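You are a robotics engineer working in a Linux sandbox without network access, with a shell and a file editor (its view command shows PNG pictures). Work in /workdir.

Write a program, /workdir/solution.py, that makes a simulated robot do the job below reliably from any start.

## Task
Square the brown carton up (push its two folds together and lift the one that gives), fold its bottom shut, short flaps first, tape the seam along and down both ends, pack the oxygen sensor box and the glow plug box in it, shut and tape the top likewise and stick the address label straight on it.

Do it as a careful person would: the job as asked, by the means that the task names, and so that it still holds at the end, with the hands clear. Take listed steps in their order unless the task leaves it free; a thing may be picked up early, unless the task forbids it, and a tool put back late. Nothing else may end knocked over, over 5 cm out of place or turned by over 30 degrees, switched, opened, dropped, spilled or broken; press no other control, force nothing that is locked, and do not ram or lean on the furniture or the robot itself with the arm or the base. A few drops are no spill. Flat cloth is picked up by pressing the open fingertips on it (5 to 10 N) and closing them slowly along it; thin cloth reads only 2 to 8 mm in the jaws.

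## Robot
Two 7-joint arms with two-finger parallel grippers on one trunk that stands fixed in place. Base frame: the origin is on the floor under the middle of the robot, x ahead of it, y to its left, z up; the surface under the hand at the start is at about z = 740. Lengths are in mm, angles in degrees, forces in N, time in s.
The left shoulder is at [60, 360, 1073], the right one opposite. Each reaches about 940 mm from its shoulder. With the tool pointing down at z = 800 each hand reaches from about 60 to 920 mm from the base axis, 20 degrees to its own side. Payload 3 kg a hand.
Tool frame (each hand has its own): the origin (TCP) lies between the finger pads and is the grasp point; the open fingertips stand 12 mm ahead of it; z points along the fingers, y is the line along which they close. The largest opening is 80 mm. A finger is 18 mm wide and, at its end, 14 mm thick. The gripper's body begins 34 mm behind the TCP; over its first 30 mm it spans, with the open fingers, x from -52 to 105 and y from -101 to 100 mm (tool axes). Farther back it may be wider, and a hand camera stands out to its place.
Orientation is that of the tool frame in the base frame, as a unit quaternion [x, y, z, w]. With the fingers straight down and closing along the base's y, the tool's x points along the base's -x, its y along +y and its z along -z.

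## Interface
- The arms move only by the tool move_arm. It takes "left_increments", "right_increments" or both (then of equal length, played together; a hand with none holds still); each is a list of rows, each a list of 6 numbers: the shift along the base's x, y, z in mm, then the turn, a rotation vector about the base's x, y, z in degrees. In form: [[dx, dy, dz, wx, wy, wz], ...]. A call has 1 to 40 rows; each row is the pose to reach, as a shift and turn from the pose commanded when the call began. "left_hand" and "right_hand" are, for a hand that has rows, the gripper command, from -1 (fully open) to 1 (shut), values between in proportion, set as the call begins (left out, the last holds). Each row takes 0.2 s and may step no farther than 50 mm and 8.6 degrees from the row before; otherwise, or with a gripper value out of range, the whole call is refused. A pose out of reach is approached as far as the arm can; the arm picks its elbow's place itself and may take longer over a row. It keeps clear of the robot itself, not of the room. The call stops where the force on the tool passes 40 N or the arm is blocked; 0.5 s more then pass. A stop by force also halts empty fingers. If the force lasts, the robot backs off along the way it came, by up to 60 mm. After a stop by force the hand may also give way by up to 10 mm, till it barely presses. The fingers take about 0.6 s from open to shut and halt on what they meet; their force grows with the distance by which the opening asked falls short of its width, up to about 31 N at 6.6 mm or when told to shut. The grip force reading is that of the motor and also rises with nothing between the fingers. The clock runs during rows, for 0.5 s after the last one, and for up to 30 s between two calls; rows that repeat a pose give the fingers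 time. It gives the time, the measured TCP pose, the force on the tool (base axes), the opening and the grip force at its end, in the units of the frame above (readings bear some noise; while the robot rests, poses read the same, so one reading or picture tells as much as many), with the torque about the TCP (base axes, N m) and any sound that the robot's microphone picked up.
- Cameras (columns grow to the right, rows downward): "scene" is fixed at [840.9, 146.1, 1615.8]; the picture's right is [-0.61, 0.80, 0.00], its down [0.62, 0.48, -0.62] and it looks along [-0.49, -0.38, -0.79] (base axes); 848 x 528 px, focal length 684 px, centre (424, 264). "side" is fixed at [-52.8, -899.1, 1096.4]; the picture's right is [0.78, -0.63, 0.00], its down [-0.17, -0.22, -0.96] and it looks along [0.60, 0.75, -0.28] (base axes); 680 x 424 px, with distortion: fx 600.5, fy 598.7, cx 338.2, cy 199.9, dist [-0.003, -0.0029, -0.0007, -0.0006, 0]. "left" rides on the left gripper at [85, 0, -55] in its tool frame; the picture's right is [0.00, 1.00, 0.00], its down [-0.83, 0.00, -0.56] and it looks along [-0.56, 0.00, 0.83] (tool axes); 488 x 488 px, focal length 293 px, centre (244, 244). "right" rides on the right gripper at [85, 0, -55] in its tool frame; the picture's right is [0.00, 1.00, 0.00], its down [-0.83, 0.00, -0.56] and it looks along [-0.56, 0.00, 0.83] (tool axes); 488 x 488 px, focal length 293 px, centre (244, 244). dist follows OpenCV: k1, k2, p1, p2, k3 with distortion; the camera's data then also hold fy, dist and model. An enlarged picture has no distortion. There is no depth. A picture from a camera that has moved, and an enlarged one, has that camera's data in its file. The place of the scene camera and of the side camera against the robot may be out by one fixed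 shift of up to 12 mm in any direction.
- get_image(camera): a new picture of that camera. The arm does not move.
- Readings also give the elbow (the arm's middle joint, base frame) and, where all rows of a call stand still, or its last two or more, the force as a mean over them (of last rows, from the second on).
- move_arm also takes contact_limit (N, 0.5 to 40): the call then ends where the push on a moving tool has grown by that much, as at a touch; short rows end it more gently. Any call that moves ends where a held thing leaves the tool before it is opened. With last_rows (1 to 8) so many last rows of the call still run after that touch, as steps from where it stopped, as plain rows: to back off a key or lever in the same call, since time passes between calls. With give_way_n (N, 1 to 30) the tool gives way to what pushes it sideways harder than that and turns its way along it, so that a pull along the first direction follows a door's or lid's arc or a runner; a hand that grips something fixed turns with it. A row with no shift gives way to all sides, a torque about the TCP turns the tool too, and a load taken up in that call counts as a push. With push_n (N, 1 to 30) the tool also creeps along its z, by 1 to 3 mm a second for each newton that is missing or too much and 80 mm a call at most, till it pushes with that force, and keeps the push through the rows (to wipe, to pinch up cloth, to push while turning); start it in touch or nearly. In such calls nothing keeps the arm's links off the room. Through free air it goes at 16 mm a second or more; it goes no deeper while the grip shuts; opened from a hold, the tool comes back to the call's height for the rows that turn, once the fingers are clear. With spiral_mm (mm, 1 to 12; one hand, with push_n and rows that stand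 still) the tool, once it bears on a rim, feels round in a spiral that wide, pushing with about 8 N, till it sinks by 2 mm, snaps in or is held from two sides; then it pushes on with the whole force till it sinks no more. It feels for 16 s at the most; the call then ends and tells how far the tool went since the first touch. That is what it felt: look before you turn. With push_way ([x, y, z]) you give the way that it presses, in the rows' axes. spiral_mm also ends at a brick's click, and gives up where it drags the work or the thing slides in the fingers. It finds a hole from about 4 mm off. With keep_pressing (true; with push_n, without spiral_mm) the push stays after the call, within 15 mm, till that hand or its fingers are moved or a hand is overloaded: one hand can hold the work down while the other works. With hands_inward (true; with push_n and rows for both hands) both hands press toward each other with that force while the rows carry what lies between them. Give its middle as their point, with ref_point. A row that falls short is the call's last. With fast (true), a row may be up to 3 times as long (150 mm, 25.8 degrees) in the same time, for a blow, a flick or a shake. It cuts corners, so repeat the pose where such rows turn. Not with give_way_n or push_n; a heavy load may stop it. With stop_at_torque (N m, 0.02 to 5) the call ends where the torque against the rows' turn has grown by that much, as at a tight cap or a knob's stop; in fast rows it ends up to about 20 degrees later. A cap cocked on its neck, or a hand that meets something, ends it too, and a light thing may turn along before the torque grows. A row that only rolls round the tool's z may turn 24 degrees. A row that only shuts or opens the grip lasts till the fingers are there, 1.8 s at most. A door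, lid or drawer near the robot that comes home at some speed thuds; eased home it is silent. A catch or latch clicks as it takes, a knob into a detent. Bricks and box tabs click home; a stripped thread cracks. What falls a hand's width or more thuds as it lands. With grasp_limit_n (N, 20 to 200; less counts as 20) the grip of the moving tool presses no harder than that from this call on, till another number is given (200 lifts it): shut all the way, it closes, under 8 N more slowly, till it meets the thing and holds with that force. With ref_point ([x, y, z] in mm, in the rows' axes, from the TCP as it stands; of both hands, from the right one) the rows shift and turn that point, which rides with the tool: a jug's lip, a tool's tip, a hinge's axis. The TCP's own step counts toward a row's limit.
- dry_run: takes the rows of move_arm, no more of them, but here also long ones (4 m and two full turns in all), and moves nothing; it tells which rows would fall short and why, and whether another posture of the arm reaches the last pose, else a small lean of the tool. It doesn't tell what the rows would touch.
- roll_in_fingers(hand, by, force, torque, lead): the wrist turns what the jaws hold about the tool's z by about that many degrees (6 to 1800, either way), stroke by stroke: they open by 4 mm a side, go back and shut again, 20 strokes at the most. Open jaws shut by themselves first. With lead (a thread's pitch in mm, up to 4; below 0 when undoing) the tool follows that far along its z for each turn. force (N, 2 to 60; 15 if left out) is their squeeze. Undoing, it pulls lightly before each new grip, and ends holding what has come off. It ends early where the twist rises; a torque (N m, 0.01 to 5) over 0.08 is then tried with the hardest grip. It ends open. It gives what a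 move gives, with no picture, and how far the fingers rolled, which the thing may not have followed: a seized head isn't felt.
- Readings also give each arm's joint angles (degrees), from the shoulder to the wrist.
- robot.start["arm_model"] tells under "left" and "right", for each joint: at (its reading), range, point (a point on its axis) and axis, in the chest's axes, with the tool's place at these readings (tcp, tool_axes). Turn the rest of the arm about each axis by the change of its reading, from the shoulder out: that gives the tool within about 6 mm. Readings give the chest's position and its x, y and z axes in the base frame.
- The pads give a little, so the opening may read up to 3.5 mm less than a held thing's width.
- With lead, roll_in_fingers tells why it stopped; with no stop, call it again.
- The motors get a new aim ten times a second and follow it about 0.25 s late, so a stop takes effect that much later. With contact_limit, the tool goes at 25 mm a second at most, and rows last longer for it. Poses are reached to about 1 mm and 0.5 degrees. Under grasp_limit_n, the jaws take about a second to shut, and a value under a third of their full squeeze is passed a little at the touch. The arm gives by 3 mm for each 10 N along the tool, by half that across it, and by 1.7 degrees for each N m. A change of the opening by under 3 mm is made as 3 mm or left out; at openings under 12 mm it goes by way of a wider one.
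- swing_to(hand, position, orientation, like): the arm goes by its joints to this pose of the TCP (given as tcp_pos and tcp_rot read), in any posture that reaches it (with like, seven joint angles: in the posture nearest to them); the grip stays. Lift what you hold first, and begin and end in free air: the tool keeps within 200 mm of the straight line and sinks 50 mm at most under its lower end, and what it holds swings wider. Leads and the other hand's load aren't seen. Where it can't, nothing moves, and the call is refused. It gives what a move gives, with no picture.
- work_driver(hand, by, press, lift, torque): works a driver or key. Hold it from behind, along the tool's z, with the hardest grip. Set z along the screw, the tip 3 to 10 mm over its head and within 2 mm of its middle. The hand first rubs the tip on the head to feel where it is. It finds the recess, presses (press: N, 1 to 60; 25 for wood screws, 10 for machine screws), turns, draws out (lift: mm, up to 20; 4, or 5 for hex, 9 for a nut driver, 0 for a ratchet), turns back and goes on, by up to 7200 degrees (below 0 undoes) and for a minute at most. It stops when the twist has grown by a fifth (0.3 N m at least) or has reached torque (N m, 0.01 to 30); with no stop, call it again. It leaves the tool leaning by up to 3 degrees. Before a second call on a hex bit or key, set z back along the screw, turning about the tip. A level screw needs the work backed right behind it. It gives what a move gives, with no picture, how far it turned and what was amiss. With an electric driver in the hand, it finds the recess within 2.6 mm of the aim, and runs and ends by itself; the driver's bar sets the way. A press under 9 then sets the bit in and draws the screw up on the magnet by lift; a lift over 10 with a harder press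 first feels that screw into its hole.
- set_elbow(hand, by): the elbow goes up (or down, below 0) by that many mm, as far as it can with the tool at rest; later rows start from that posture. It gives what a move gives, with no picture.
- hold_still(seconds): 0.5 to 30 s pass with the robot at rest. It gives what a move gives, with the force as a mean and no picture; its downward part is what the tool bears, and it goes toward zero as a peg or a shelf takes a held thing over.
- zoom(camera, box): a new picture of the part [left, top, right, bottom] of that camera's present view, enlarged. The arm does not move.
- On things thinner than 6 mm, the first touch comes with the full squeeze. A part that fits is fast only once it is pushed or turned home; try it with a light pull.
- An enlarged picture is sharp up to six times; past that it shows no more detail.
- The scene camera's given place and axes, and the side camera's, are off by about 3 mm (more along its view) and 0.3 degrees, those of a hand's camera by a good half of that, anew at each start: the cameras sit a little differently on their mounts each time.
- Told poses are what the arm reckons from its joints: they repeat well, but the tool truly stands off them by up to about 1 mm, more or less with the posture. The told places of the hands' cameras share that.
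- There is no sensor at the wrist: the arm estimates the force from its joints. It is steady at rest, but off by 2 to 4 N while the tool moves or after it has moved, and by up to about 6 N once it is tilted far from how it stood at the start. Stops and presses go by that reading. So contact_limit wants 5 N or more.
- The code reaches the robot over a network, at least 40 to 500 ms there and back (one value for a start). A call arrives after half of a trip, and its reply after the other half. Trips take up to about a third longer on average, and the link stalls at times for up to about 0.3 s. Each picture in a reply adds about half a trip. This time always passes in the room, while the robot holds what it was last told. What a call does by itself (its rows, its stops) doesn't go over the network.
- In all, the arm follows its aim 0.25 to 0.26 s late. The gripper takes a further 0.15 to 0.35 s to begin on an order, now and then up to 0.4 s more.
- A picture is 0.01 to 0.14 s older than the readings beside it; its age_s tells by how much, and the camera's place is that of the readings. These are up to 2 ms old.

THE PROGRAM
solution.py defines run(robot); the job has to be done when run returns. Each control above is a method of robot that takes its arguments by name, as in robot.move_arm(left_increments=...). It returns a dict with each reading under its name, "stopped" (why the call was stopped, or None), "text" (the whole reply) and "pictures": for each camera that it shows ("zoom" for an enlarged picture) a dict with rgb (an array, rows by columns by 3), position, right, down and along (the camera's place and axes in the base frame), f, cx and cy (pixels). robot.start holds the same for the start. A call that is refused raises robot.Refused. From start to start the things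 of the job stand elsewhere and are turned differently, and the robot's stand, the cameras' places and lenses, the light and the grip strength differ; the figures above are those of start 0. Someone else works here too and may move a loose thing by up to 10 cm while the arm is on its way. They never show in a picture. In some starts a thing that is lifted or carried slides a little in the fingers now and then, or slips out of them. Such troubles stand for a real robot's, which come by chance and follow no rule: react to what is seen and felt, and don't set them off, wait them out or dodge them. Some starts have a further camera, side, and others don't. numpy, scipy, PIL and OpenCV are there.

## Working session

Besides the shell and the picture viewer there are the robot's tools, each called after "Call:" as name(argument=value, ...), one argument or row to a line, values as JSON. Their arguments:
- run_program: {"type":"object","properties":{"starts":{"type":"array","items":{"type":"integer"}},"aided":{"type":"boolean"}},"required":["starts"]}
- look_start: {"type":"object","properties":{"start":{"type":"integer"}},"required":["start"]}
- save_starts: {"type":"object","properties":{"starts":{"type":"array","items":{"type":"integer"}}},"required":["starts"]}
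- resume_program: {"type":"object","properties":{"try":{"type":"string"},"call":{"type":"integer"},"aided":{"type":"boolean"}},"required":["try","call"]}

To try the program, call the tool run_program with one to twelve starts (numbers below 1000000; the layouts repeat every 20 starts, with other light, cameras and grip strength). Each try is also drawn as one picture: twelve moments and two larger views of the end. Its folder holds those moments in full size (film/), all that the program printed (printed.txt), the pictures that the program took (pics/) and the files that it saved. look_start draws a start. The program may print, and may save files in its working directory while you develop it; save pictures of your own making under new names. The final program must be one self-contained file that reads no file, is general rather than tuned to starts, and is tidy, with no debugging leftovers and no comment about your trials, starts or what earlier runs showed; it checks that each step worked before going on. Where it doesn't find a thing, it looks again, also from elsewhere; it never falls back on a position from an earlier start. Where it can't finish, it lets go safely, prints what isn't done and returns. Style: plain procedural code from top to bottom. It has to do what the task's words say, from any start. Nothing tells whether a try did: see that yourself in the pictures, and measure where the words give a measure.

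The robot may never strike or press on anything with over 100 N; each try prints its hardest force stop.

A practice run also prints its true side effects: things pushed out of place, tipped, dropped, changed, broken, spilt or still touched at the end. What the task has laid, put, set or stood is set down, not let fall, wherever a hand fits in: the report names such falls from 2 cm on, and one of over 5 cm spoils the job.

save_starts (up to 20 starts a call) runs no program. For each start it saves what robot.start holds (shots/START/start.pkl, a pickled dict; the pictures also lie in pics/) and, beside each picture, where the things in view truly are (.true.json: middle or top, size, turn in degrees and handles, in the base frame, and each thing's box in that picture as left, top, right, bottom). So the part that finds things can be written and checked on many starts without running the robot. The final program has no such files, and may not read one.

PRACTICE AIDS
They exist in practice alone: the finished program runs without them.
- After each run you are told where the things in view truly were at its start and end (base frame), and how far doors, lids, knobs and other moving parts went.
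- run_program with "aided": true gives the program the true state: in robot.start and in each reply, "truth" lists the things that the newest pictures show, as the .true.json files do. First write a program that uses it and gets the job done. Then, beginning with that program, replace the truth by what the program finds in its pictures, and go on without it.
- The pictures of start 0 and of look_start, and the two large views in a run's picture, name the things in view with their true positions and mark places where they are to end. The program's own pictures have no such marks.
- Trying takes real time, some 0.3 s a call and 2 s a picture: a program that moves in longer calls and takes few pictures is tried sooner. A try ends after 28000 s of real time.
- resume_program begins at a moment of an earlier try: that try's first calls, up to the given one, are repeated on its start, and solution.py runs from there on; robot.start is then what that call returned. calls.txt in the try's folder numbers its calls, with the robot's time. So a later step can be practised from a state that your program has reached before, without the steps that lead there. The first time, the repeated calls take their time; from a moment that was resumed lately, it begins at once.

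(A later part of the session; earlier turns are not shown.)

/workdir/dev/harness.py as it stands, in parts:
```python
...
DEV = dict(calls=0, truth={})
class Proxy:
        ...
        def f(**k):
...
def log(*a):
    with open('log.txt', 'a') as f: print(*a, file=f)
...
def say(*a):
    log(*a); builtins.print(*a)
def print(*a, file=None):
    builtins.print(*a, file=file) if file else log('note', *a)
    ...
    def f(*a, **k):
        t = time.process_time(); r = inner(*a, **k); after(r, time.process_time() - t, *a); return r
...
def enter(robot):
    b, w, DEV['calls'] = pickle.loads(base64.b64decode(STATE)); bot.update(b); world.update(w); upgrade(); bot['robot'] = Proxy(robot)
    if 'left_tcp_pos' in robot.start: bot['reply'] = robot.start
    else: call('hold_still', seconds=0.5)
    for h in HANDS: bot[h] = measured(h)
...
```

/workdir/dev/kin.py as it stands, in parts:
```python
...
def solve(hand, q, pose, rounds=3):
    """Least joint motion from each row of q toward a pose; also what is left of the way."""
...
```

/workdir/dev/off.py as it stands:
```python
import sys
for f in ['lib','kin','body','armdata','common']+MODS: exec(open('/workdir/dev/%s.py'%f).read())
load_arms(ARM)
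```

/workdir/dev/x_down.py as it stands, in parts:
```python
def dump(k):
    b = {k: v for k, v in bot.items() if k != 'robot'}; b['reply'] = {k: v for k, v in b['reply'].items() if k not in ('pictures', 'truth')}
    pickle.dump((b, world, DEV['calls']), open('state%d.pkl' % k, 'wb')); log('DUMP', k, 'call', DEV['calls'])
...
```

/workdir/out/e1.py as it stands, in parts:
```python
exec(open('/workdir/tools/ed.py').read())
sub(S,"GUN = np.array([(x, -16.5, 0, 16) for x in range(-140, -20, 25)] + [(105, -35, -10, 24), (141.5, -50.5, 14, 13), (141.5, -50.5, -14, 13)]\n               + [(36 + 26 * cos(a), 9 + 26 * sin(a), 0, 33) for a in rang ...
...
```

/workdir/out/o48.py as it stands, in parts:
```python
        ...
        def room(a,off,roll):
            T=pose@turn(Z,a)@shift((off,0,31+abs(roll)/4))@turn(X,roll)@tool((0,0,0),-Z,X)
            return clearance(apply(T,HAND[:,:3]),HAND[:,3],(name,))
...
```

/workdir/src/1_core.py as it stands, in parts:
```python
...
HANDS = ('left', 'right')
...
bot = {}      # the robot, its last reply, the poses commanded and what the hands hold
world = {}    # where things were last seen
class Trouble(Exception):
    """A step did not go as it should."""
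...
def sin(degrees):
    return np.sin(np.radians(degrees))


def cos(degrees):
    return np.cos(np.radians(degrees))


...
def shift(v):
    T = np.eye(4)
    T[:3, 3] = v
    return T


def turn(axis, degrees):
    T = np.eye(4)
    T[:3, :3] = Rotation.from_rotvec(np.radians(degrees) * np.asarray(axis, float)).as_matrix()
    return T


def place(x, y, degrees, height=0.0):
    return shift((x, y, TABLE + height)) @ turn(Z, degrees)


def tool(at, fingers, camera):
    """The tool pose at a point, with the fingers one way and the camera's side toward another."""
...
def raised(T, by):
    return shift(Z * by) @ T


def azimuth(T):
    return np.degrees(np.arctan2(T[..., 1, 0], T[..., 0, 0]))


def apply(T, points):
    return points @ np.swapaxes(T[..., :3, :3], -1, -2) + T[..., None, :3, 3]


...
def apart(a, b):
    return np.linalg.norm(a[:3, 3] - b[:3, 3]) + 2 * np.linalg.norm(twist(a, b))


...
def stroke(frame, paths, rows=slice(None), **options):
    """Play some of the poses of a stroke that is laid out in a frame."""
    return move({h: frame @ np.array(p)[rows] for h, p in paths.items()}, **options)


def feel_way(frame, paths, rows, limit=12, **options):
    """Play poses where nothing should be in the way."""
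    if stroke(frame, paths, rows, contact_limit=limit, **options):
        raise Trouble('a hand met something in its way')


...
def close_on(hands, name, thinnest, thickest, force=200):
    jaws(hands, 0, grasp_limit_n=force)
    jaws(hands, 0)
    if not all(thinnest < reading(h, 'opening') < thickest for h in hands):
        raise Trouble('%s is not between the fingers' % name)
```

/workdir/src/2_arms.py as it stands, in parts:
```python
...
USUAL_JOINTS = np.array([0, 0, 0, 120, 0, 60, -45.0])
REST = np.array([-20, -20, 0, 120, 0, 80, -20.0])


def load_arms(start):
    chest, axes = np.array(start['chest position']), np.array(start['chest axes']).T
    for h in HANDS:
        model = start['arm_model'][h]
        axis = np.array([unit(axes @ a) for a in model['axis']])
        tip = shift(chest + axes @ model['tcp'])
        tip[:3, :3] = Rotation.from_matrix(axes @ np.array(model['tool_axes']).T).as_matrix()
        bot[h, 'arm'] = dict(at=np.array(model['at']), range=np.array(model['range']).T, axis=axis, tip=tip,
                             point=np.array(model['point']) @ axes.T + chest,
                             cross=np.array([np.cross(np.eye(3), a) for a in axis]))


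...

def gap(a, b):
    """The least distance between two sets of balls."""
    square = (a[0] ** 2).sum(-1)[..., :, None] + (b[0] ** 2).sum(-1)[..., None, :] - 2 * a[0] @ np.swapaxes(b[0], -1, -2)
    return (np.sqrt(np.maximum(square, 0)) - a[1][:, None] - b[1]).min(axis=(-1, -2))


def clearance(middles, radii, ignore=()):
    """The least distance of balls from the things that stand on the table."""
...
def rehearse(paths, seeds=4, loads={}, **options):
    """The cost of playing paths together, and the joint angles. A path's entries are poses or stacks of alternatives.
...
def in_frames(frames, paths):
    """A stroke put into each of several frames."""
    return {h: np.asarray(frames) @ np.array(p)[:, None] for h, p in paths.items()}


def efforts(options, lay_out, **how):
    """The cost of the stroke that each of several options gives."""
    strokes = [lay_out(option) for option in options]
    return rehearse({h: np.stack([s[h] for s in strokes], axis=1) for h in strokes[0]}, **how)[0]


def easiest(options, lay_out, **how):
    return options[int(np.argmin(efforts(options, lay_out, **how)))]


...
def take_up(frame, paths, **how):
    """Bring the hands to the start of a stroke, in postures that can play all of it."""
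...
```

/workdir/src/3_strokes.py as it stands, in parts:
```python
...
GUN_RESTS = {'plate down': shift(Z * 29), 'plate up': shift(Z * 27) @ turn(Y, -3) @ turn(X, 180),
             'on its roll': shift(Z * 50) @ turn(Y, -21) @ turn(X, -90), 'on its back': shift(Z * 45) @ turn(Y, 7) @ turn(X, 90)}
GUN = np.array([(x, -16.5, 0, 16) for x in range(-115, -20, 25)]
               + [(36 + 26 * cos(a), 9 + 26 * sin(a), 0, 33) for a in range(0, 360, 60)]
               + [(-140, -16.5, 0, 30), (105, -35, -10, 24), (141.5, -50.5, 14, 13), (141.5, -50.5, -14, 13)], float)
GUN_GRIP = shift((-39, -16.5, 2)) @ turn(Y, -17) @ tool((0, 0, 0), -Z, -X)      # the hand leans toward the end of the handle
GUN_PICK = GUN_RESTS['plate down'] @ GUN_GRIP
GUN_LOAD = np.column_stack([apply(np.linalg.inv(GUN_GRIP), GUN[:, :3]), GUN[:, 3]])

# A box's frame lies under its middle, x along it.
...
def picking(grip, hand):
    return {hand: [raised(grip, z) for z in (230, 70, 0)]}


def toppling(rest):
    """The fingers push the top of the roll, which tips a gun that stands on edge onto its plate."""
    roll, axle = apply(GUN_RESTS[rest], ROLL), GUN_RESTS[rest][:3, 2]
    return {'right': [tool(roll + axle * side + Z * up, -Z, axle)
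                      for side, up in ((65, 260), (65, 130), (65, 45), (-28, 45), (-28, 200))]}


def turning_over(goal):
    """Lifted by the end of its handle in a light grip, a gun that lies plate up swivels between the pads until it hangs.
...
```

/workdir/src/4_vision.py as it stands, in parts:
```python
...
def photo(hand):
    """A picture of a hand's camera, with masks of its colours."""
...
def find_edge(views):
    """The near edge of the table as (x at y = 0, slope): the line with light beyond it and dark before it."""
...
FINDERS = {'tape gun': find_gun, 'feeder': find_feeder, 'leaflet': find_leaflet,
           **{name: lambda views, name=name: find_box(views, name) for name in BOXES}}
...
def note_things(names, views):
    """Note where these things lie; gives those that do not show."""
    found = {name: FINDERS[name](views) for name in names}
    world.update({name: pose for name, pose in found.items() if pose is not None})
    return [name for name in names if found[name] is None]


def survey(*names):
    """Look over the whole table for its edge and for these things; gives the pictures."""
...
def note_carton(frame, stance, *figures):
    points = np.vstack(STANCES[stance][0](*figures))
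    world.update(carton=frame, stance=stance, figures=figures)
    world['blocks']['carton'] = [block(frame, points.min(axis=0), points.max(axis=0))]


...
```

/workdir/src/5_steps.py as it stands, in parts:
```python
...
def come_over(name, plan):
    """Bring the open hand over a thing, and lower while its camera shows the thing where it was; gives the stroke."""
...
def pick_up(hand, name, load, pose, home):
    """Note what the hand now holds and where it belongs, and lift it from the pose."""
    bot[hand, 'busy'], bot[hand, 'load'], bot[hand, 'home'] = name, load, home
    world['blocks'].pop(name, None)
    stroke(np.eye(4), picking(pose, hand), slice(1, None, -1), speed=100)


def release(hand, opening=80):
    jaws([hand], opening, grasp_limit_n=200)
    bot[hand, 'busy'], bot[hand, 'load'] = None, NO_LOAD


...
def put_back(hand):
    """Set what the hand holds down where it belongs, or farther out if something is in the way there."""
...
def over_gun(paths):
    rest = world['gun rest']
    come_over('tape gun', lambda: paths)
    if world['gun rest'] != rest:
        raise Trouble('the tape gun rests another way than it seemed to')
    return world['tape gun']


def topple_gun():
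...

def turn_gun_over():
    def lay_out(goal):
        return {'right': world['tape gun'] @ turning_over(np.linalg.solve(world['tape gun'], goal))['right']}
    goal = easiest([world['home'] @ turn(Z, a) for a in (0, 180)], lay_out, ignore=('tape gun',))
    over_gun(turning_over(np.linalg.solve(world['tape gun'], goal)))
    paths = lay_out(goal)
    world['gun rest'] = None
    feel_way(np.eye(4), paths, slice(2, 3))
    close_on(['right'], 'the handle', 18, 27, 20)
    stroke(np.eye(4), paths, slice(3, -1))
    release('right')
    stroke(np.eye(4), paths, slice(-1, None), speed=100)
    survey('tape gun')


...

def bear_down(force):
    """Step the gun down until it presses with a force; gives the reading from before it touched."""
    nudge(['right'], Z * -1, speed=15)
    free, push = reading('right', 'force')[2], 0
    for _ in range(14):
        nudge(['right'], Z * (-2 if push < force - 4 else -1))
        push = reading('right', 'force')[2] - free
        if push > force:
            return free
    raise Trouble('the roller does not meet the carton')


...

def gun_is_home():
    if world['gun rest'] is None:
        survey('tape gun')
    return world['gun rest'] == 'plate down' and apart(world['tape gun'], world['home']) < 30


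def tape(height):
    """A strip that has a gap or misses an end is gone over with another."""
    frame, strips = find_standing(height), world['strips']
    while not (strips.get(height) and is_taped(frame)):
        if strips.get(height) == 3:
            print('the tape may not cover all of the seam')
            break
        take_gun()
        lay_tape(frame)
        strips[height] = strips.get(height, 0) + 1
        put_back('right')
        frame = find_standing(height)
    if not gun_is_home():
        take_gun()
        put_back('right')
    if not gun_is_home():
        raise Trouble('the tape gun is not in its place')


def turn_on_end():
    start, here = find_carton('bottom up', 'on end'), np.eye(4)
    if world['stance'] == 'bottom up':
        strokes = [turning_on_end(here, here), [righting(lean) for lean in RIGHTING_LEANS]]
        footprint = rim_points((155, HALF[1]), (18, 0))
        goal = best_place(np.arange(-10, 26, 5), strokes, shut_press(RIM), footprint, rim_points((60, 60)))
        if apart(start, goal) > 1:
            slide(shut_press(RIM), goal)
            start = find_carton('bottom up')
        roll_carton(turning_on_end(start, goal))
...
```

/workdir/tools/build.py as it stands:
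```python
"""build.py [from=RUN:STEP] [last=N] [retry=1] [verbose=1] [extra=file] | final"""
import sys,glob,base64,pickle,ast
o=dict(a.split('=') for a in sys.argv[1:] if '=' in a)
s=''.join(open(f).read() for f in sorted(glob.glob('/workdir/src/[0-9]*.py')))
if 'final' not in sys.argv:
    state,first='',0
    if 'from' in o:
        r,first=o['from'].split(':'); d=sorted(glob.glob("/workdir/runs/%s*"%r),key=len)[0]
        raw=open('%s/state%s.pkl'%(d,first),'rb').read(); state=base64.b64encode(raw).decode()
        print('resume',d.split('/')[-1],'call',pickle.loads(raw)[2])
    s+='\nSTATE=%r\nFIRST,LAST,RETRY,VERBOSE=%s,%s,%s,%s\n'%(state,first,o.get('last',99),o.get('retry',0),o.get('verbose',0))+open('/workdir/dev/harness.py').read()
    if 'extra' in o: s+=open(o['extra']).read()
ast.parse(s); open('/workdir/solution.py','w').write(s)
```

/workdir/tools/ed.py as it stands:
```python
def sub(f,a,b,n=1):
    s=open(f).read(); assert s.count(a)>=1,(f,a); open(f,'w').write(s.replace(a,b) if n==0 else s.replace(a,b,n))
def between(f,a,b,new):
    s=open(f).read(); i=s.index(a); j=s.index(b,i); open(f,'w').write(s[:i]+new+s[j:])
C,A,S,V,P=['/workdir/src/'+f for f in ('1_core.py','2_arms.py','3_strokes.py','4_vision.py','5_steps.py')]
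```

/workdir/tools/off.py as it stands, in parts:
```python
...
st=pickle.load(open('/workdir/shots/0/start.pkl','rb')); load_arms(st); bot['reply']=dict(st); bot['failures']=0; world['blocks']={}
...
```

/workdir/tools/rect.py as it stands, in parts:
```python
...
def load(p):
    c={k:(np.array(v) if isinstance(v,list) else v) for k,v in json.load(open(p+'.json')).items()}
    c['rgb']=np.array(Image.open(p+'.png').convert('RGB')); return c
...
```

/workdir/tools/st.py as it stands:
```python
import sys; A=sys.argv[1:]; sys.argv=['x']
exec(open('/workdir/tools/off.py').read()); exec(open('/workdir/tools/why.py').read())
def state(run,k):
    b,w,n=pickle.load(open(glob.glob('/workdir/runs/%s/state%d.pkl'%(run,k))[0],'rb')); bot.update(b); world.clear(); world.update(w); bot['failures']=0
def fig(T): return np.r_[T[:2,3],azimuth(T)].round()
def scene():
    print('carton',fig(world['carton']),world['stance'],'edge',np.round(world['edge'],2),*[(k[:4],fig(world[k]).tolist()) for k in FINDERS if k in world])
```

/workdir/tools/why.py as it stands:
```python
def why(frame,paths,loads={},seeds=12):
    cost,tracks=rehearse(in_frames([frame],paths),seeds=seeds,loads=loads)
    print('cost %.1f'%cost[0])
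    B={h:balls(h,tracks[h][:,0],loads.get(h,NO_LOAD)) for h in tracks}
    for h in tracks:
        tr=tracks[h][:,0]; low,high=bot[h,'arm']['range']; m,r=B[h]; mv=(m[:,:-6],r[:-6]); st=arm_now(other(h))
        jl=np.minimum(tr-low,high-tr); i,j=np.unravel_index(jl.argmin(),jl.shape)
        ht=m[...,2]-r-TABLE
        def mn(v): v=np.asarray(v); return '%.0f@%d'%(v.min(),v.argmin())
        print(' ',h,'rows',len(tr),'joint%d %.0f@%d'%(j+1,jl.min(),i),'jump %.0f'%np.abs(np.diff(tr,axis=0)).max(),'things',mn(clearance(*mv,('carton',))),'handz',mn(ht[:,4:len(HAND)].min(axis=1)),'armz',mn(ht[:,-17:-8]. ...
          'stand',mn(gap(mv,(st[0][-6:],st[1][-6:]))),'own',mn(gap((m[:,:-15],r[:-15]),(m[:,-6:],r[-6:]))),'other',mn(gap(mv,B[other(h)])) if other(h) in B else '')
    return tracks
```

```bash
cd /workdir && cat > tools/pv.py <<'E'
exec(open('/workdir/tools/st.py').read())
import json
def load_view(path):
    j=json.load(open(path[:-3]+'json')); hand=path.split('_')[-1][:-4]
    v={k:(np.array(x,float) if isinstance(x,list) else x) for k,x in j.items()}; v['rgb']=cv2.imread(path)[...,::-1]
    global call
    call=lambda *a,**k:{'pictures':{hand:v}}
    return photo(hand)
def hand_pics(run): return [p for p in sorted(glob.glob('/workdir/runs/%s/pics/*.png'%run)) if p.endswith(('left.png','right.png')) and not p.split('/')[-1].startswith('000')]
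E
cat > out/s74.py <<'E'
exec(open('/workdir/tools/pv.py').read())
P=hand_pics('122_start74'); world.update(packed={},strips={})
views=[load_view(p) for p in P[:4]]; world['edge']=find_edge(views); print(note_things(list(FINDERS),views))
world['home']=world['tape gun']; note_carton(place(590,-220,11),'bottom up',90,90,53,53,0); scene()
views=[load_view(p) for p in P if p.split('/')[-1][:3] in ('242','243','248','249')]
print(note_things(['tape gun','leaflet'],views)); scene(); print(world['gun rest'])
pickle.dump(({k:v for k,v in bot.items() if k!='reply'},world,0),open('/workdir/runs/122_start74/state99.pkl','wb'))
E
python3 out/s74.py; sed -n 350,372p runs/122_start73/calls.txt | awk '{printf "%s:%s:%s ", $1,$2, substr($4,1,2)}'
```

```text
[]
carton [ 590. -220.   11.] bottom up edge [484.   0.] ('tape', [752.0, -583.0, 13.0]) ('feed', [886.0, -2.0, -1.0]) ('leaf', [1066.0, -368.0, 3.0]) ('oxyg', [655.0, 47.0, 31.0]) ('glow', [633.0, 187.0, -79.0])
[]
carton [ 590. -220.   11.] bottom up edge [484.   0.] ('tape', [1027.0, -122.0, -111.0]) ('feed', [886.0, -2.0, -1.0]) ('leaf', [1165.0, -401.0, -21.0]) ('oxyg', [655.0, 47.0, 31.0]) ('glow', [633.0, 187.0, -79.0])
plate up
350:951.0:mo 351:951.1:ge 352:953.7:sw 353:957.2:sw 354:958.0:mo 355:958.1:ge 356:958.7:ge 357:965.3:sw 358:968.6:sw 359:969.5:mo 360:971.6:ho 361:973.0:mo 362:974.3:mo 363:975.1:mo 364:976.7:mo 365:980.0:sw 366:982.5:sw 367:983.3:mo 368:983.4:ge 369:984.0:ge 370:985.9:sw 371:987.2:sw 372:988.0:mo 
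```

Call:
resume_program(
  try="122_start73",
  call=359,
  aided=true,
)

```text
start 73: the program ran to its end; ended at 970 s after 4 calls; force stops 0; side effects: none; picture: runs/124_start73/film.png
truly, at the start (base frame, mm): brown carton middle [377.0, -180.0, 742.0], turned -91.0 degrees; oxygen sensor box middle [311.0, 43.0, 760.0], turned -88.0 degrees; brown carton inside top [332.0, -179.0, 828.0], turned -91.0 degrees; glow plug box middle [403.0, 194.0, 757.0], turned 64.0 degrees; address label middle [516.0, 165.0, 815.0], turned -99.0 degrees; label feeder middle [541.0, 161.0, 777.0], turned -99.0 degrees; brown carton back top flap middle [468.0, -351.0, 752.0], turned to 0.0 degrees (shut 90.0, open 0.0); brown carton right top flap middle [464.0, -386.0, 745.0], turned to -0.0 degrees (shut 90.0, open 0.0); brown carton front top flap middle [471.0, -181.0, 742.0], turned to 0.0 degrees (shut 90.0, open 0.0); leaflet middle [829.0, -150.0, 873.0], turned -88.0 degrees; brown carton left top flap middle [467.0, -146.0, 749.0], turned to 0.0 degrees (shut 90.0, open 0.0); brown carton back wall middle [374.0, -350.0, 752.0], turned to 178.0 degrees (shut 90.0, open 0.0); brown carton right wall middle [374.0, -385.0, 745.0], turned to 2.0 degrees (shut 90.0, open 0.0); brown carton left wall middle [377.0, -145.0, 749.0], turned to 2.0 degrees (shut 90.0, open 0.0); brown carton back bottom flap middle [280.0, -349.0, 752.0], turned to 0.0 degrees (shut 90.0, open 0.0)
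truly, at the end (base frame, mm): brown carton middle [508.0, -61.0, 792.0], turned 37.0 degrees; oxygen sensor box middle [566.0, -133.0, 764.0], turned -53.0 degrees; brown carton inside top [560.0, -130.0, 748.0], turned 37.0 degrees; glow plug box middle [560.0, -138.0, 802.0], turned 127.0 degrees; address label middle [516.0, 165.0, 815.0], turned -99.0 degrees; brown carton right top flap middle [659.0, -56.0, 882.0], turned to -0.5 degrees (shut 90.0, open 0.0); brown carton left top flap middle [464.0, -203.0, 882.0], turned to 0.0 degrees (shut 90.0, open 0.0); brown carton back top flap middle [619.0, -205.0, 885.0], turned to -11.5 degrees (shut 90.0, open 0.0); leaflet middle [829.0, -150.0, 873.0], turned -88.0 degrees; brown carton right wall middle [658.0, -56.0, 792.0], turned to 89.3 degrees (shut 90.0, open 0.0); brown carton left wall middle [464.0, -203.0, 792.0], turned to 89.3 degrees (shut 90.0, open 0.0); brown carton front top flap middle [503.0, -54.0, 885.0], turned to -11.4 degrees (shut 90.0, open 0.0); brown carton right bottom flap middle [624.0, -82.0, 749.0], turned to 94.1 degrees (shut 90.0, open 0.0); brown carton left bottom flap middle [498.0, -177.0, 749.0], turned to 94.2 degrees (shut 90.0, open 0.0); brown carton back wall middle [614.0, -198.0, 792.0], turned to 90.7 degrees (shut 90.0, open 0.0); brown carton back bottom flap middle [588.0, -164.0, 742.0], turned to 90.5 degrees (shut 90.0, open 0.0)
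truly, parts that move: brown carton back top flap turns from 90 (shut) to 0 (open) degrees: 0 at the start, -11.8 to 2 on the way, -11.5 at the end; brown carton right top flap turns from 90 (shut) to 0 (open) degrees: -0 at the start, -0.5 to 0.2 on the way, -0.5 at the end; brown carton front top flap turns from 90 (shut) to 0 (open) degrees: 0 at the start, -11.8 to 1.1 on the way, -11.4 at the end; brown carton left top flap turns from 90 (shut) to 0 (open) degrees: 0 at the start, 0 to 0 on the way, 0 at the end; brown carton back wall turns from 90 (shut) to 0 (open) degrees: 178 at the start, 45 to 178 on the way, 90.7 at the end; brown carton right wall turns from 90 (shut) to 0 (open) degrees: 2 at the start, 2 to 135 on the way, 89.3 at the end; brown carton left wall turns from 90 (shut) to 0 (open) degrees: 2 at the start, 2 to 135 on the way, 89.3 at the end; brown carton back bottom flap turns from 90 (shut) to 0 (open) degrees: 0 at the start, -12.1 to 90.6 on the way, 90.5 at the end
t: 969.5
left_tcp_pos: [734.4, -40.2, 1048.4]
left_tcp_rot: [0.452, 0.892, -0.001, 0.002]
left_force: [-0.5, -0.6, 0.0]
left_wrist_torque: [0.07, -0.12, 0.18]
left_opening: 80.0
left_gripper_force: 0.1
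left_joint angles: [28.5, 63.3, 9.2, 22.2, -8.2, 94.5, -21.7]
left_elbow: [334.0, 195.9, 1142.0]
left hand out of reach, approached as far as the arm can: row 1 (row 1: the arm is stretched; short by 4.0 mm and 0.0 degrees)
right_tcp_pos: [428.8, -271.7, 1049.7]
right_tcp_rot: [0.451, 0.893, 0.001, 0.0]
right_force: [0.5, 0.1, 0.6]
right_wrist_torque: [-0.42, -0.03, -0.11]
right_opening: 80.0
right_gripper_force: 0.1
right_joint angles: [10.1, -28.6, 3.2, 150.5, 1.9, 58.0, 65.5]
right_elbow: [
scene {'name': 'leaflet', 'centre': [829.0, -150.0, 873.0], 'yaw': -88.0, 'tilt': 0}
left {'name': 'leaflet', 'centre': [829.0, -150.0, 873.0], 'yaw': -88.0, 'tilt': 0}
right {'name': 'leaflet', 'centre': [829.0, -150.0, 873.0], 'yaw': -88.0, 'tilt': 0}
```

```bash
cd /workdir && python3 - <<'E'
exec(open('/workdir/tools/off.py').read())
print(bot['left','arm']['range'])
E
grep -h "arm is stretched" runs/1[01]*/log.txt | cut -c1-200 | head -5
cat > out/mc.py <<'E'
exec(open('/workdir/tools/st.py').read())
rng=np.random.default_rng(1); res=[]
for run in ('116_start40','116_start47','116_start51','116_start53','116_start57','116_start59','113_start34','113_start30'):
  for k in (6,14):
    state(run,k); world.setdefault('home',world['tape gun']); world['blocks'].pop('tape gun')
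    n=0
    while n<5:
        p=apply(world['carton'],np.array([[210.,0,0]]))[0][:2]+rng.normal(0,90,2); f=place(*p,rng.uniform(0,360)); rest=['plate down','plate up'][n%2]
        if clearance(apply(f@GUN_RESTS[rest],GUN[:,:3]),GUN[:,3]*0.7)<0: continue
        n+=1
        if rest=='plate down': c=rehearse(in_frames([f],picking(GUN_PICK,'right')),seeds=12,ignore=('tape gun',))[0][0]
        else: c=min(efforts([world['home']@turn(Z,a) for a in (0,180)],lambda g:{'right':f@turning_over(np.linalg.solve(f,g))['right']},ignore=('tape gun',),seeds=12))
        res.append((rest,c))
for r in ('plate down','plate up'):
    c=np.array([x for k,x in res if k==r]); print(r,len(c),[(t,int((c<t).sum())) for t in (5,15,30,60)])
E
time python3 out/mc.py
```

```text
[[-164.  -99. -164.    6. -164.  -33. -209.]
 [ 164.   99.  164.  174.  164.  179.  119.]]
  #312 move_ L[ 704.  -33. 1146.] F[-2. -1.  0.] o80 R[ 436. -322. 1170.] F[-0. -0.  1.] o80.0 ['left hand out of reach, approached as far as the arm can: row 1 (row 1: the arm is stretched; short by 
plate down 48 [(5, 2), (15, 5), (30, 7), (60, 13)]
plate up 32 [(5, 3), (15, 4), (30, 6), (60, 7)]
real	0m3.698s
user	0m3.829s
sys	0m0.048s
```

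```bash
cd /workdir && grep -H "held thing left" runs/*/log.txt | grep "#" | sed -E 's/runs\///; s/\/log.txt: *//; s/L\[[^]]*\] F\[[^]]*\] o[0-9]* //; s/F\[[^]]*\] o[.0-9]* //; s/the held.*//; s/stopped in//' | grep -v "left hand" | tr -s ' ' | cut -c1-100; grep -l "held thing left" runs/*/printed.txt | wc -l; ls -d runs/*/state7.pkl | wc -l;  ls -d runs/*/state15.pkl | wc -l
```

```text
069_start5#163 swing R[ 582. -594. 1054.] ['heard: thud', 'stopped (right hand): 
077_start5#168 swing R[ 507. -625. 1032.] ['stopped (right hand): 
084_start0#146 move_ R[ 350. -658. 888.] [' row 7 (right hand): 
097_start11#346 move_ R[ 535. -510. 867.] [' row 6 (right hand): 
097_start6#350 move_ R[ 435. -569. 1002.] ['heard: thud', ' row 12 (right hand): 
097_start9#179 move_ R[ 472. -563. 940.] ['heard: thud', ' row 4 (right hand): 
104_start10#165 move_ R[ 508. -670. 862.] [' row 6 (right hand): 
104_start5#194 swing R[ 483. -512. 1207.] ['heard: thud', 'stopped (right hand): 
106_start32#224 move_ R[ 438. -666. 877.] [' row 6 (right hand): 
106_start36#175 move_ R[ 350. -559. 843.] [' row 5 (right hand): 
112_start29#207 swing R[ 482. -513. 1206.] ['heard: thud', 'stopped (right hand): 
113_start23#449 swing R[ 483. -514. 1208.] ['heard: thud', 'stopped (right hand): 
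113_start23#451 move_ R[ 483. -514. 1208.] [' row 1 (right hand): 
113_start24#207 swing R[ 368. -604. 1013.] ['heard: thud', 'stopped (right hand): 
6
64
43
```

```bash
cd /workdir && for r in 069_start5 077_start5 097_start6 097_start9 104_start5 112_start29 113_start23 113_start24 106_start32; do echo -n "$r: "; grep -A400 "held thing left" runs/$r/log.txt | grep -m1 -E "^ +(gun|tape gun) " | cut -c1-90; done; sed -e 's/p=apply(world\[.carton.\],np.array(\[\[210.,0,0\]\]))\[0\]\[:2\]+rng.normal(0,90,2)/p=world["home"][:2,3]+(40,60)+rng.normal(0,80,2)/' out/mc.py > out/mc2.py; python3 out/mc2.py
```

```text
069_start5: 077_start5: 097_start6:  gun None [351.0, -618.0, 767.0] 107.0
097_start9:  gun None [452.0, -595.0, 767.0] 66.0
104_start5:  gun plate down [ 483.  -588.5   37.8] [482.0, -592.0, 769.0] 37.0
112_start29:  gun plate down [ 505.3 -560.5   10.7] [504.0, -558.0, 769.0] 10.0
113_start23:  gun plate down [ 439.3 -582.9  -16.5] [440.0, -581.0, 769.0] -17.0
113_start24:  gun plate up [ 420.7 -750.     5.5] [417.0, -750.0, 767.0] 6.0
106_start32:  gun plate down [ 448.2 -625.2   31.9] [445.0, -626.0, 769.0] 32.0
plate down 48 [(5, 32), (15, 36), (30, 37), (60, 39)]
plate up 32 [(5, 16), (15, 20), (30, 21), (60, 21)]
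```

```bash
cd /workdir && cat > out/mc3.py <<'E'
exec(open('/workdir/tools/st.py').read())
def rehoming(start, goal, side, lean, camera):
    def grip(x, z, lean, y=16.5, camera=camera * side):
        return shift((x, y, z)) @ turn(Y, lean) @ tool((0, 0, 0), -Z, X * camera)
    lifting = [grip(x, z, lean, 16.5 * side, camera) for x, z in ((-135, 260), (-135, 100), (-135, 28), (-115, 130), (-55, 230), (20, 330))]
    arc = [grip(-145 + 280 * cos(a), 29 + 280 * sin(a), min(45, a)) for a in (55, 40, 25, 12, 3, 0)]
    laying = [grip(-20, 330, lean) for lean in (-17, 45)] + arc + [raised(arc[-1], 200)]
    return {'right': [start @ T for T in lifting] + [goal @ turn(Z, 180) @ T for T in laying]}
for where in ('home','behind'):
 rng=np.random.default_rng(1); res=[]; pick=[]
 for run in ('116_start40','116_start47','116_start51','116_start53','116_start57','116_start59','113_start34','113_start30'):
  for k in (6,14):
    state(run,k); world.setdefault('home',world['tape gun']); world['blocks'].pop('tape gun'); n=0
    while n<6:
        if where=='home': f=place(*(world["home"][:2,3]+(20,20)+rng.normal(0,70,2)),azimuth(world['home'])+rng.normal(10,70))
        else:
            a=azimuth(world['carton'])+rng.choice([-90,90])+rng.normal(0,35); f=place(*(apply(world['carton'],np.array([[230.,0,0]]))[0][:2]+rng.normal(0,60,2)),a)@shift(X*-80)
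        rest=['plate down','plate up'][n%2]; side=(-1,1)[n%2]
        if clearance(apply(f@GUN_RESTS[rest],GUN[:,:3]),GUN[:,3]*0.7)<0: continue
        n+=1
        O=list(itertools.product((0,180),(-17,-40,0,20),(-1,1)))
        e=efforts(O,lambda o:rehoming(f,world['home']@turn(Z,o[0]),side,*o[1:]),ignore=('tape gun',),seeds=8)
        c=rehearse(in_frames([f],picking(GUN_PICK,'right')),seeds=12,ignore=('tape gun',))[0][0] if side<0 else min(e[0],e[8])
        O2=list(itertools.product((-60,-100),(-17,-40,0),(-1,1),(0,18,-18)))
        e2=efforts(O2,lambda o:picking(f@shift((o[0],16.5*side,29))@turn(X,o[3])@turn(Y,o[1])@tool((0,0,0),-Z,X*o[2]),'right'),ignore=('tape gun',),seeds=8)
        res.append((rest,c,min(c,e.min()),min(c,e2.min()),min(c,e2[::3].min())))
 for r in ('plate down','plate up'):
    c=np.array([x[1:] for x in res if x[0]==r]); print(where,r,len(c),[(t,(c<t).sum(0).tolist()) for t in (10,30,60)])
E
time python3 out/mc3.py
```

```text
home plate down 48 [(10, [48, 48, 48, 48]), (30, [48, 48, 48, 48]), (60, [48, 48, 48, 48])]
home plate up 48 [(10, [24, 40, 47, 47]), (30, [29, 41, 47, 47]), (60, [32, 41, 48, 48])]
behind plate down 48 [(10, [7, 16, 20, 15]), (30, [11, 19, 27, 20]), (60, [14, 23, 30, 26])]
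behind plate up 48 [(10, [4, 12, 24, 19]), (30, [12, 17, 30, 21]), (60, [15, 21, 34, 27])]
real	1m12.208s
user	1m11.767s
sys	0m0.531s
```

```bash
cd /workdir && cat > /tmp/e.py <<'E'
exec(open('/workdir/tools/ed.py').read())
sub(S,"""GUN_LOAD = np.column_stack([apply(np.linalg.inv(GUN_GRIP), GUN[:, :3]), GUN[:, 3]])
""","""GUN_LOAD = held_by(GUN_GRIP, GUN)
""")
sub(A,"""def gap(a, b):""",'''def held_by(grip, thing):
    """A thing's balls in the frame of the tool that grips it."""
    return np.column_stack([apply(np.linalg.inv(grip), thing[:, :3]), thing[:, 3]])


def gap(a, b):''')
sub(A,"""        bot[h, 'arm'] = dict(at=np.array(model['at']), range=np.array(model['range']).T, axis=axis, tip=tip,
""","""        limits = np.array(model['range']).T
        limits[0, 3] = LEAST_BEND
        bot[h, 'arm'] = dict(at=np.array(model['at']), range=limits, axis=axis, tip=tip,
""")
sub(A,"""REST = np.array([-20, -20, 0, 120, 0, 80, -20.0])
""","""REST = np.array([-20, -20, 0, 120, 0, 80, -20.0])
LEAST_BEND = 25.0      # of the elbow; a straighter arm counts as stretched
""")
sub(S,"""def toppling(rest):""",'''def handle_grip(rest, x, lean, camera):
    """A grip on the handle of a gun that lies flat, with the camera toward its nose (1) or away from it (-1)."""
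    return shift(GUN_RESTS[rest][:3] @ (x, -16.5, 0, 1) + Z * 2) @ turn(Y, lean) @ tool((0, 0, 0), -Z, X * camera)


def toppling(rest):''')
between(P,"def turn_gun_over():","def bear_down(force):",'''def lift_gun(grip, load):
    paths = picking(grip, 'right')
    frame = over_gun(paths)
    feel_way(frame, paths, slice(2, 3))
    world['gun rest'] = None
    close_on(['right'], 'the handle', 18, 27)
    pick_up('right', 'tape gun', load, frame @ grip, world.setdefault('home', frame) @ grip)


def make_room_for(options, lay_out):
    """A fallen gun that leaves the arm no room for any of these strokes is carried to its place, by whatever grip has room."""
    rest, places = world['gun rest'], (world['tape gun'], world.get('home', world['tape gun']))
    if apart(*places) < 30:
        return
    ways = [(x, *way) for x in (-52, -85) for way in ((-17, -1), (0, -1), (12, -1), (-17, 1), (0, 1))]
    costs = sum(efforts(ways, lambda way: picking(frame @ handle_grip(rest, *way), 'right'), ignore=('tape gun',), seeds=12)
                for frame in places) + np.arange(len(ways)) / 2
    if costs.min() + 8 < efforts(options, lay_out, ignore=('tape gun',), seeds=12).min():
        grip = handle_grip(rest, *ways[costs.argmin()])
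        pivot = shift(grip[:3, 3])
        sags = [pivot @ turn(Y, sag) @ np.linalg.inv(pivot) @ GUN_RESTS[rest] for sag in (0, 35)]
        lift_gun(grip, np.vstack([held_by(np.linalg.solve(gun, grip), GUN) for gun in sags]))
        put_back('right')
        survey('tape gun')


def turn_gun_over():
    def lay_out(goal):
        return {'right': world['tape gun'] @ turning_over(np.linalg.solve(world['tape gun'], goal))['right']}
    goals = [world['home'] @ turn(Z, a) for a in (0, 180)]
    make_room_for(goals, lay_out)
    goal = easiest(goals, lay_out, ignore=('tape gun',), seeds=12)
    over_gun(turning_over(np.linalg.solve(world['tape gun'], goal)))
    paths = lay_out(goal)
    world['gun rest'] = None
    feel_way(np.eye(4), paths, slice(2, 3))
    close_on(['right'], 'the handle', 18, 27, 20)
    stroke(np.eye(4), paths, slice(3, -1))
    release('right')
    stroke(np.eye(4), paths, slice(-1, None), speed=100)
    survey('tape gun')


def take_gun():
    """A gun that has fallen is first brought to lie on its plate again."""
    if world['gun rest'] is None:
        survey('tape gun')
    if world['gun rest'] in ('on its roll', 'on its back'):
        topple_gun()
    if world['gun rest'] == 'plate up':
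        turn_gun_over()
    if world['gun rest'] != 'plate down':
        raise Trouble('the tape gun does not lie on its plate')
    make_room_for([GUN_PICK], lambda grip: picking(world['tape gun'] @ grip, 'right'))
    lift_gun(GUN_PICK, GUN_LOAD)


''')
E
python3 /tmp/e.py; cat > out/mc4.py <<'E'
exec(open('/workdir/tools/st.py').read())
out=[]
for d in sorted(glob.glob('/workdir/runs/11[236]_start*/state6.pkl')):
  for k in (6,14):
    run=d.split('/')[-2]
    try: state(run,k)
    except: continue
    for h in HANDS: bot[h,'arm']['range'][0,3]=25
    f=world.get('home',world['tape gun'])
    e=efforts([f@turn(Z,a) for a in (0,180)],lambda g:{'right':f@turning_over(np.linalg.solve(f,g))['right']},ignore=('tape gun',),seeds=12)
    p=efforts([0,180],lambda a:picking(f@turn(Z,a)@GUN_PICK,'right'),ignore=('tape gun',),seeds=12)
    if k==6 or e.min()>10: out.append('%s/%d:%s'%(run[9:],k,','.join('%d'%min(x,99) for x in (*e,*p))))
print(' '.join(out))
E
python3 out/mc4.py; ls dev/ | tr '\n' ' '
```

```text
20/6:20,4,0,11 27/6:52,0,0,10 29/6:16,7,0,1 32/6:99,0,0,1 34/6:99,99,0,99 37/6:54,99,0,0 37/14:14,99,0,0 38/6:17,7,0,0 39/6:40,0,0,2 21/6:99,4,0,0 23/6:9,2,0,1 24/6:69,12,2,8 24/14:68,12,2,8 26/6:28,13,1,1 26/14:28,13,1,1 28/6:99,1,0,11 30/6:34,0,0,5 34/6:99,99,0,99 34/14:99,99,0,99 38/6:18,6,0,0 40/6:19,5,0,11 45/6:19,4,0,11 47/6:92,0,0,10 51/6:42,0,0,7 52/6:99,0,0,1 53/6:13,0,0,1 55/6:99,0,0,6 56/6:99,99,8,1 56/14:99,99,8,1 57/6:15,99,0,0 57/14:99,99,0,0 59/6:38,0,0,2
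armdata.py body.py common.py e1.py e10.py e11.py e12.py e13.py e14.py e15.py e16.py e17.py e18.py e19.py e2.py e20.py e21.py e22.py e23.py e3.py e4.py e5.py e6.py e7.py e8.py e9.py flap.py flip.py gun.py harness.py kin.py lib.py off.py old_dial.py sq.py x.py x1.py x2.py x3.py x_collect.py x_down.py x_flip.py x_see.py x_tr.py x_wall.py 
```

```bash
cd /workdir && cat > out/mc4.py <<'E'
exec(open('/workdir/tools/st.py').read())
for run,k in (('113_start34',6),('113_start34',14),('116_start56',6),('116_start57',14),('112_start37',6),('113_start24',6),('113_start26',6),('116_start40',6),('116_start52',6)):
    state(run,k)
    for h in HANDS: bot[h,'arm']['range'][0,3]=25
    f=world.get('home',world['tape gun']); G=[f@turn(Z,a) for a in range(-165,180,30)]
    e=efforts(G,lambda g:{'right':f@turning_over(np.linalg.solve(f,g))['right']},ignore=('tape gun',),seeds=12)
    p=efforts(G,lambda g:picking(g@GUN_PICK,'right'),ignore=('tape gun',),seeds=12,loads={'right':GUN_LOAD})
    print(run[9:],k,fig(f),' '.join('%d+%d'%(min(x,99),min(y,99)) for x,y in zip(e,p)))
E
python3 out/mc4.py; cat dev/x_flip.py
```

```text
34 6 [ 747. -579.   13.] 99+10 0+0 0+0 3+0 99+0 99+0 99+0 0+0 99+0 99+99 99+99 99+99
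34 14 [ 745. -579.   13.] 99+10 0+0 0+0 3+0 99+0 99+0 99+0 0+0 99+0 99+99 99+99 99+99
56 6 [ 387. -534.   11.] 99+12 99+9 99+27 99+99 99+99 99+27 99+3 99+0 99+0 99+0 99+0 99+0
57 14 [ 614. -621.   -7.] 0+3 0+6 0+0 0+0 7+0 10+0 17+0 4+0 0+0 0+0 99+0 99+0
37 6 [ 618. -622.   -8.] 78+2 0+5 0+0 0+0 6+0 10+0 16+0 4+0 0+0 0+0 99+0 99+0
24 6 [ 388. -587.   10.] 14+11 44+10 64+31 99+84 99+8 79+7 19+0 12+0 12+0 12+0 15+0 12+0
26 6 [ 464. -542.   15.] 13+11 55+10 58+5 30+27 77+0 47+5 51+0 14+0 14+0 13+0 13+0 13+0
40 6 [ 387. -634.   10.] 5+8 5+99 9+9 77+31 89+60 32+2 5+0 5+0 5+0 5+0 5+0 5+1
52 6 [ 473. -650.    4.] 0+1 0+9 0+0 3+0 15+0 99+0 99+0 1+0 0+0 0+0 0+0 0+0

def run(robot):
    enter(robot)
    world['home'] = world['tape gun']
    come_over('tape gun', lambda: picking(GUN_PICK, 'right'))
    start = world['tape gun'] @ shift((0, -33, 0))
    paths = {'right': start @ turning_over(shift((0, -60, 0)) @ turn(Z, 180 + 25))['right']}
    take_up(np.eye(4), paths, ignore=('tape gun',))
    stroke(np.eye(4), paths, slice(1, 3))
    close_on(['right'], 'the handle', 18, 27, 20)
    for k in range(3, len(paths['right']) - 1):
        stroke(np.eye(4), paths, slice(k, k + 1))
        call('get_image', camera='scene'); log('row', k, short_truth())
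    release('right')
    stroke(np.eye(4), paths, slice(-1, None), speed=100)
    world['gun rest'] = None
    b = {k: v for k, v in bot.items() if k != 'robot'}; b['reply'] = {k: v for k, v in b['reply'].items() if k not in ('pictures', 'truth')}
    pickle.dump((b, world, DEV['calls']), open('state6.pkl', 'wb'))
    log('STEP 6 recovery', DEV['calls'])
    try:
        take_gun(); put_back('right'); say('home', gun_is_home())
    except Exception as e:
        say('FAILED', repr(e)); log(traceback.format_exc())
```

```bash
cd /workdir && cat > /tmp/e.py <<'E'
exec(open('/workdir/tools/ed.py').read())
between(P,"def make_room_for(options, lay_out):","    over_gun(turning_over(",'''def gun_is_home():
    if world['gun rest'] is None:
        survey('tape gun')
    return world['gun rest'] == 'plate down' and apart(world['tape gun'], world.get('home', world['tape gun'])) < 30


def gun_efforts(options, lay_out, **how):
    return efforts(options, lay_out, ignore=('tape gun',), seeds=12, **how)


def fetch_gun(effort):
    """Where that spares effort, a fallen gun is first carried into the open by whatever grip has room; it may sag in it."""
    rest, clear = world['gun rest'], shift(X * max(0, 480 - world['home'][0, 3])) @ world['home']
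    grips = [handle_grip(rest, x, *way) for x in (-52, -85) for way in ((-17, -1), (0, -1), (12, -1), (-17, 1), (0, 1))]
    costs = sum(gun_efforts(grips, lambda grip: picking(frame @ grip, 'right')) for frame in (world['tape gun'], clear))
    costs += np.arange(len(grips)) / 2
    if costs.min() + 15 < effort:
        grip = grips[costs.argmin()]
        pivot = shift(grip[:3, 3])
        sags = [pivot @ turn(Y, sag) @ np.linalg.inv(pivot) @ GUN_RESTS[rest] for sag in (0, 35)]
        lift_gun(grip, np.vstack([held_by(np.linalg.solve(gun, grip), GUN) for gun in sags]))
        bot['right', 'home'] = clear @ grip
        put_back('right')
        survey('tape gun')


def turn_gun_over():
    def lay_out(goal):
        return {'right': world['tape gun'] @ turning_over(np.linalg.solve(world['tape gun'], goal))['right']}
    goals = [world['home'] @ turn(Z, a) for a in range(15, 360, 30)]
    taking = gun_efforts(goals, lambda goal: picking(goal @ GUN_PICK, 'right'), loads={'right': GUN_LOAD})
    fetch_gun(min(gun_efforts(goals, lay_out) + taking))
    goal = goals[np.argmin(gun_efforts(goals, lay_out) + taking)]
''')
sub(P,"""    make_room_for([GUN_PICK], lambda grip: picking(world['tape gun'] @ grip, 'right'))
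""","""    if not gun_is_home():
        fetch_gun(gun_efforts([world['tape gun']], lambda frame: picking(frame @ GUN_PICK, 'right'))[0])
""")
s=open(P).read(); i=s.rindex("def gun_is_home():"); j=s.index("def tape(height):"); open(P,'w').write(s[:i]+s[j:])
E
python3 /tmp/e.py; cat > dev/x_fetch.py <<'E'

def run(robot):
    """lay the gun plate up at an awkward place, then recover"""
    enter(robot)
    for h in HANDS: bot[h, 'arm']['range'][0, 3] = LEAST_BEND
    come_over('tape gun', lambda: picking(GUN_PICK, 'right'))
    world['home'] = world['tape gun']
    start = world['tape gun'] @ shift((0, -33, 0))
    def lay(g): return {'right': start @ turning_over(np.linalg.solve(start, g))['right']}
    paths = lay(easiest([world['home'] @ turn(Z, a) for a in range(15, 360, 30)], lay, ignore=('tape gun',), seeds=12))
    take_up(np.eye(4), paths, ignore=('tape gun',))
    stroke(np.eye(4), paths, slice(1, 3))
    close_on(['right'], 'the handle', 18, 27, 20)
    stroke(np.eye(4), paths, slice(3, -1))
    release('right')
    stroke(np.eye(4), paths, slice(-1, None), speed=100)
    survey('tape gun')
    home = world['home']
    rng = np.random.default_rng(3)
    for _ in range(200):
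        f = place(*(apply(world['carton'], np.array([[230., -40, 0]]))[0][:2] + rng.normal(0, 70, 2)), rng.uniform(0, 360))
        if clearance(apply(f @ GUN_RESTS['plate up'], GUN[:, :3]), GUN[:, 3], ('tape gun',)) > 15 and gun_efforts([handle_grip('plate up', x, *w) for x in (-52, -85) for w in ((-17, 1), (0, 1))], lambda g: picking(f @ g, 'right')).min() < 5: break
    log('note awkward', fig(f))
    world['home'] = f; fetch_gun(999); world['home'] = home
    b = {k: v for k, v in bot.items() if k != 'robot'}; b['reply'] = {k: v for k, v in b['reply'].items() if k not in ('pictures', 'truth')}
    pickle.dump((b, world, DEV['calls']), open('state6.pkl', 'wb'))
    log('STEP 6 recovery', DEV['calls'])
    try:
        take_gun(); put_back('right'); say('home', gun_is_home())
    except Exception as e:
        say('FAILED', repr(e)); log(traceback.format_exc())
E
python3 tools/build.py from=116_start47:6 verbose=4 extra=dev/x_fetch.py
```

```text
resume 116_start47 call 159
```

Call:
resume_program(
  try="116_start47",
  call=159,
  aided=true,
)

```text
start 47: the program crashed; ended at 565 s after 37 calls; force stops 0; side effects: order gun is still touched; picture: runs/125_start47/film.png
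truly, at the start (base frame, mm): brown carton middle [370.0, -265.0, 742.0], turned -90.0 degrees; oxygen sensor box middle [257.0, 59.0, 760.0], turned 92.0 degrees; brown carton inside top [326.0, -265.0, 828.0], turned -90.0 degrees; glow plug box middle [378.0, 84.0, 757.0], turned 116.0 degrees; address label middle [485.0, -10.0, 815.0], turned -90.0 degrees; brown carton back top flap middle [464.0, -435.0, 752.0], turned to 0.0 degrees (shut 90.0, open 0.0); brown carton back wall middle [370.0, -435.0, 752.0], turned to 178.0 degrees (shut 90.0, open 0.0); brown carton right wall middle [370.0, -470.0, 745.0], turned to 2.0 degrees (shut 90.0, open 0.0); label feeder middle [511.0, -10.0, 777.0], turned -90.0 degrees; brown carton front top flap middle [464.0, -265.0, 742.0], turned to 0.0 degrees (shut 90.0, open 0.0); leaflet middle [769.0, -350.0, 873.0], turned -90.0 degrees; brown carton left top flap middle [460.0, -230.0, 749.0], turned to 0.0 degrees (shut 90.0, open 0.0); brown carton back bottom flap middle [276.0, -435.0, 752.0], turned to 0.0 degrees (shut 90.0, open 0.0); brown carton right bottom flap middle [280.0, -470.0, 745.0], turned to -0.0 degrees (shut 90.0, open 0.0); brown carton left wall middle [370.0, -230.0, 749.0], turned to 2.0 degrees (shut 90.0, open 0.0); red tape gun middle [384.0, -686.0, 769.0], turned 10.0 degrees
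truly, at the end (base frame, mm): brown carton middle [389.0, -171.0, 876.0], turned -145.0 degrees; oxygen sensor box middle [257.0, 59.0, 760.0], turned 92.0 degrees; brown carton inside top [439.0, -242.0, 921.0], turned -145.0 degrees; glow plug box middle [378.0, 84.0, 757.0], turned 116.0 degrees; address label middle [485.0, -10.0, 815.0], turned -90.0 degrees; red tape gun middle [386.0, -672.0, 767.0], turned 142.0 degrees; brown carton front bottom flap middle [409.0, -199.0, 953.0], turned to 52.6 degrees (shut 90.0, open 0.0); brown carton left bottom flap middle [502.0, -197.0, 918.0], turned to 96.8 degrees (shut 90.0, open 0.0); brown carton left wall middle [537.0, -173.0, 876.0], turned to 88.5 degrees (shut 90.0, open 0.0); brown carton back top flap middle [486.0, -315.0, 783.0], turned to 0.8 degrees (shut 90.0, open 0.0); brown carton right top flap middle [338.0, -313.0, 787.0], turned to 0.0 degrees (shut 90.0, open 0.0); brown carton back bottom flap middle [466.0, -287.0, 953.0], turned to 52.6 degrees (shut 90.0, open 0.0); brown carton back wall middle [486.0, -315.0, 876.0], turned to 91.5 degrees (shut 90.0, open 0.0); brown carton right wall middle [338.0, -313.0, 876.0], turned to 88.5 degrees (shut 90.0, open 0.0); label feeder middle [511.0, -10.0, 777.0], turned -90.0 degrees; brown carton right bottom flap middle [374.0, -289.0, 918.0], turned to 97.2 degrees (shut 90.0, open 0.0)
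truly, parts that move: brown carton back top flap turns from 90 (shut) to 0 (open) degrees: 0 at the start, 0 to 1.3 on the way, 0.8 at the end; brown carton back wall turns from 90 (shut) to 0 (open) degrees: 178 at the start, 45 to 178 on the way, 91.5 at the end; brown carton right wall turns from 90 (shut) to 0 (open) degrees: 2 at the start, 2 to 135 on the way, 88.5 at the end; brown carton front top flap turns from 90 (shut) to 0 (open) degrees: 0 at the start, 0 to 0.8 on the way, 0.7 at the end; brown carton left top flap turns from 90 (shut) to 0 (open) degrees: 0 at the start, 0 to 0 on the way, -0 at the end; brown carton back bottom flap turns from 90 (shut) to 0 (open) degrees: 0 at the start, -12.1 to 90.5 on the way, 52.6 at the end; brown carton right bottom flap turns from 90 (shut) to 0 (open) degrees: -0 at the start, -0 to 172 on the way, 97.2 at the end; brown carton left wall turns from 90 (shut) to 0 (open) degrees: 2 at the start, 2 to 135 on the way, 88.5 at the end
Traceback (most recent call last):
  File "solution.py", line 2044, in run
    world['home'] = f; fetch_gun(999); world['home'] = home
                       ~~~~~~~~~^^^^^
  File "solution.py", line 1526, in fetch_gun
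    lift_gun(grip, np.vstack([held_by(np.linalg.solve(gun, grip), GUN) for gun in sags]))
    ~~~~~~~~^^^^^^^^^^^^^^^^^^^^^^^^^^^^^^^^^^^^^^^^^^^^^^^^^^^^^^^^^^^^^^^^^^^^^^^^^^^^^
  File "solution.py", line 1502, in lift_gun
    close_on(['right'], 'the handle', 18, 27)
    ~~~~~~~~^^^^^^^^^^^^^^^^^^^^^^^^^^^^^^^^^
  File "solution.py", line 170, in close_on
    raise Trouble('%s is not between the fingers' % name)
<run_path>.Trouble: the handle is not between the fingers
```

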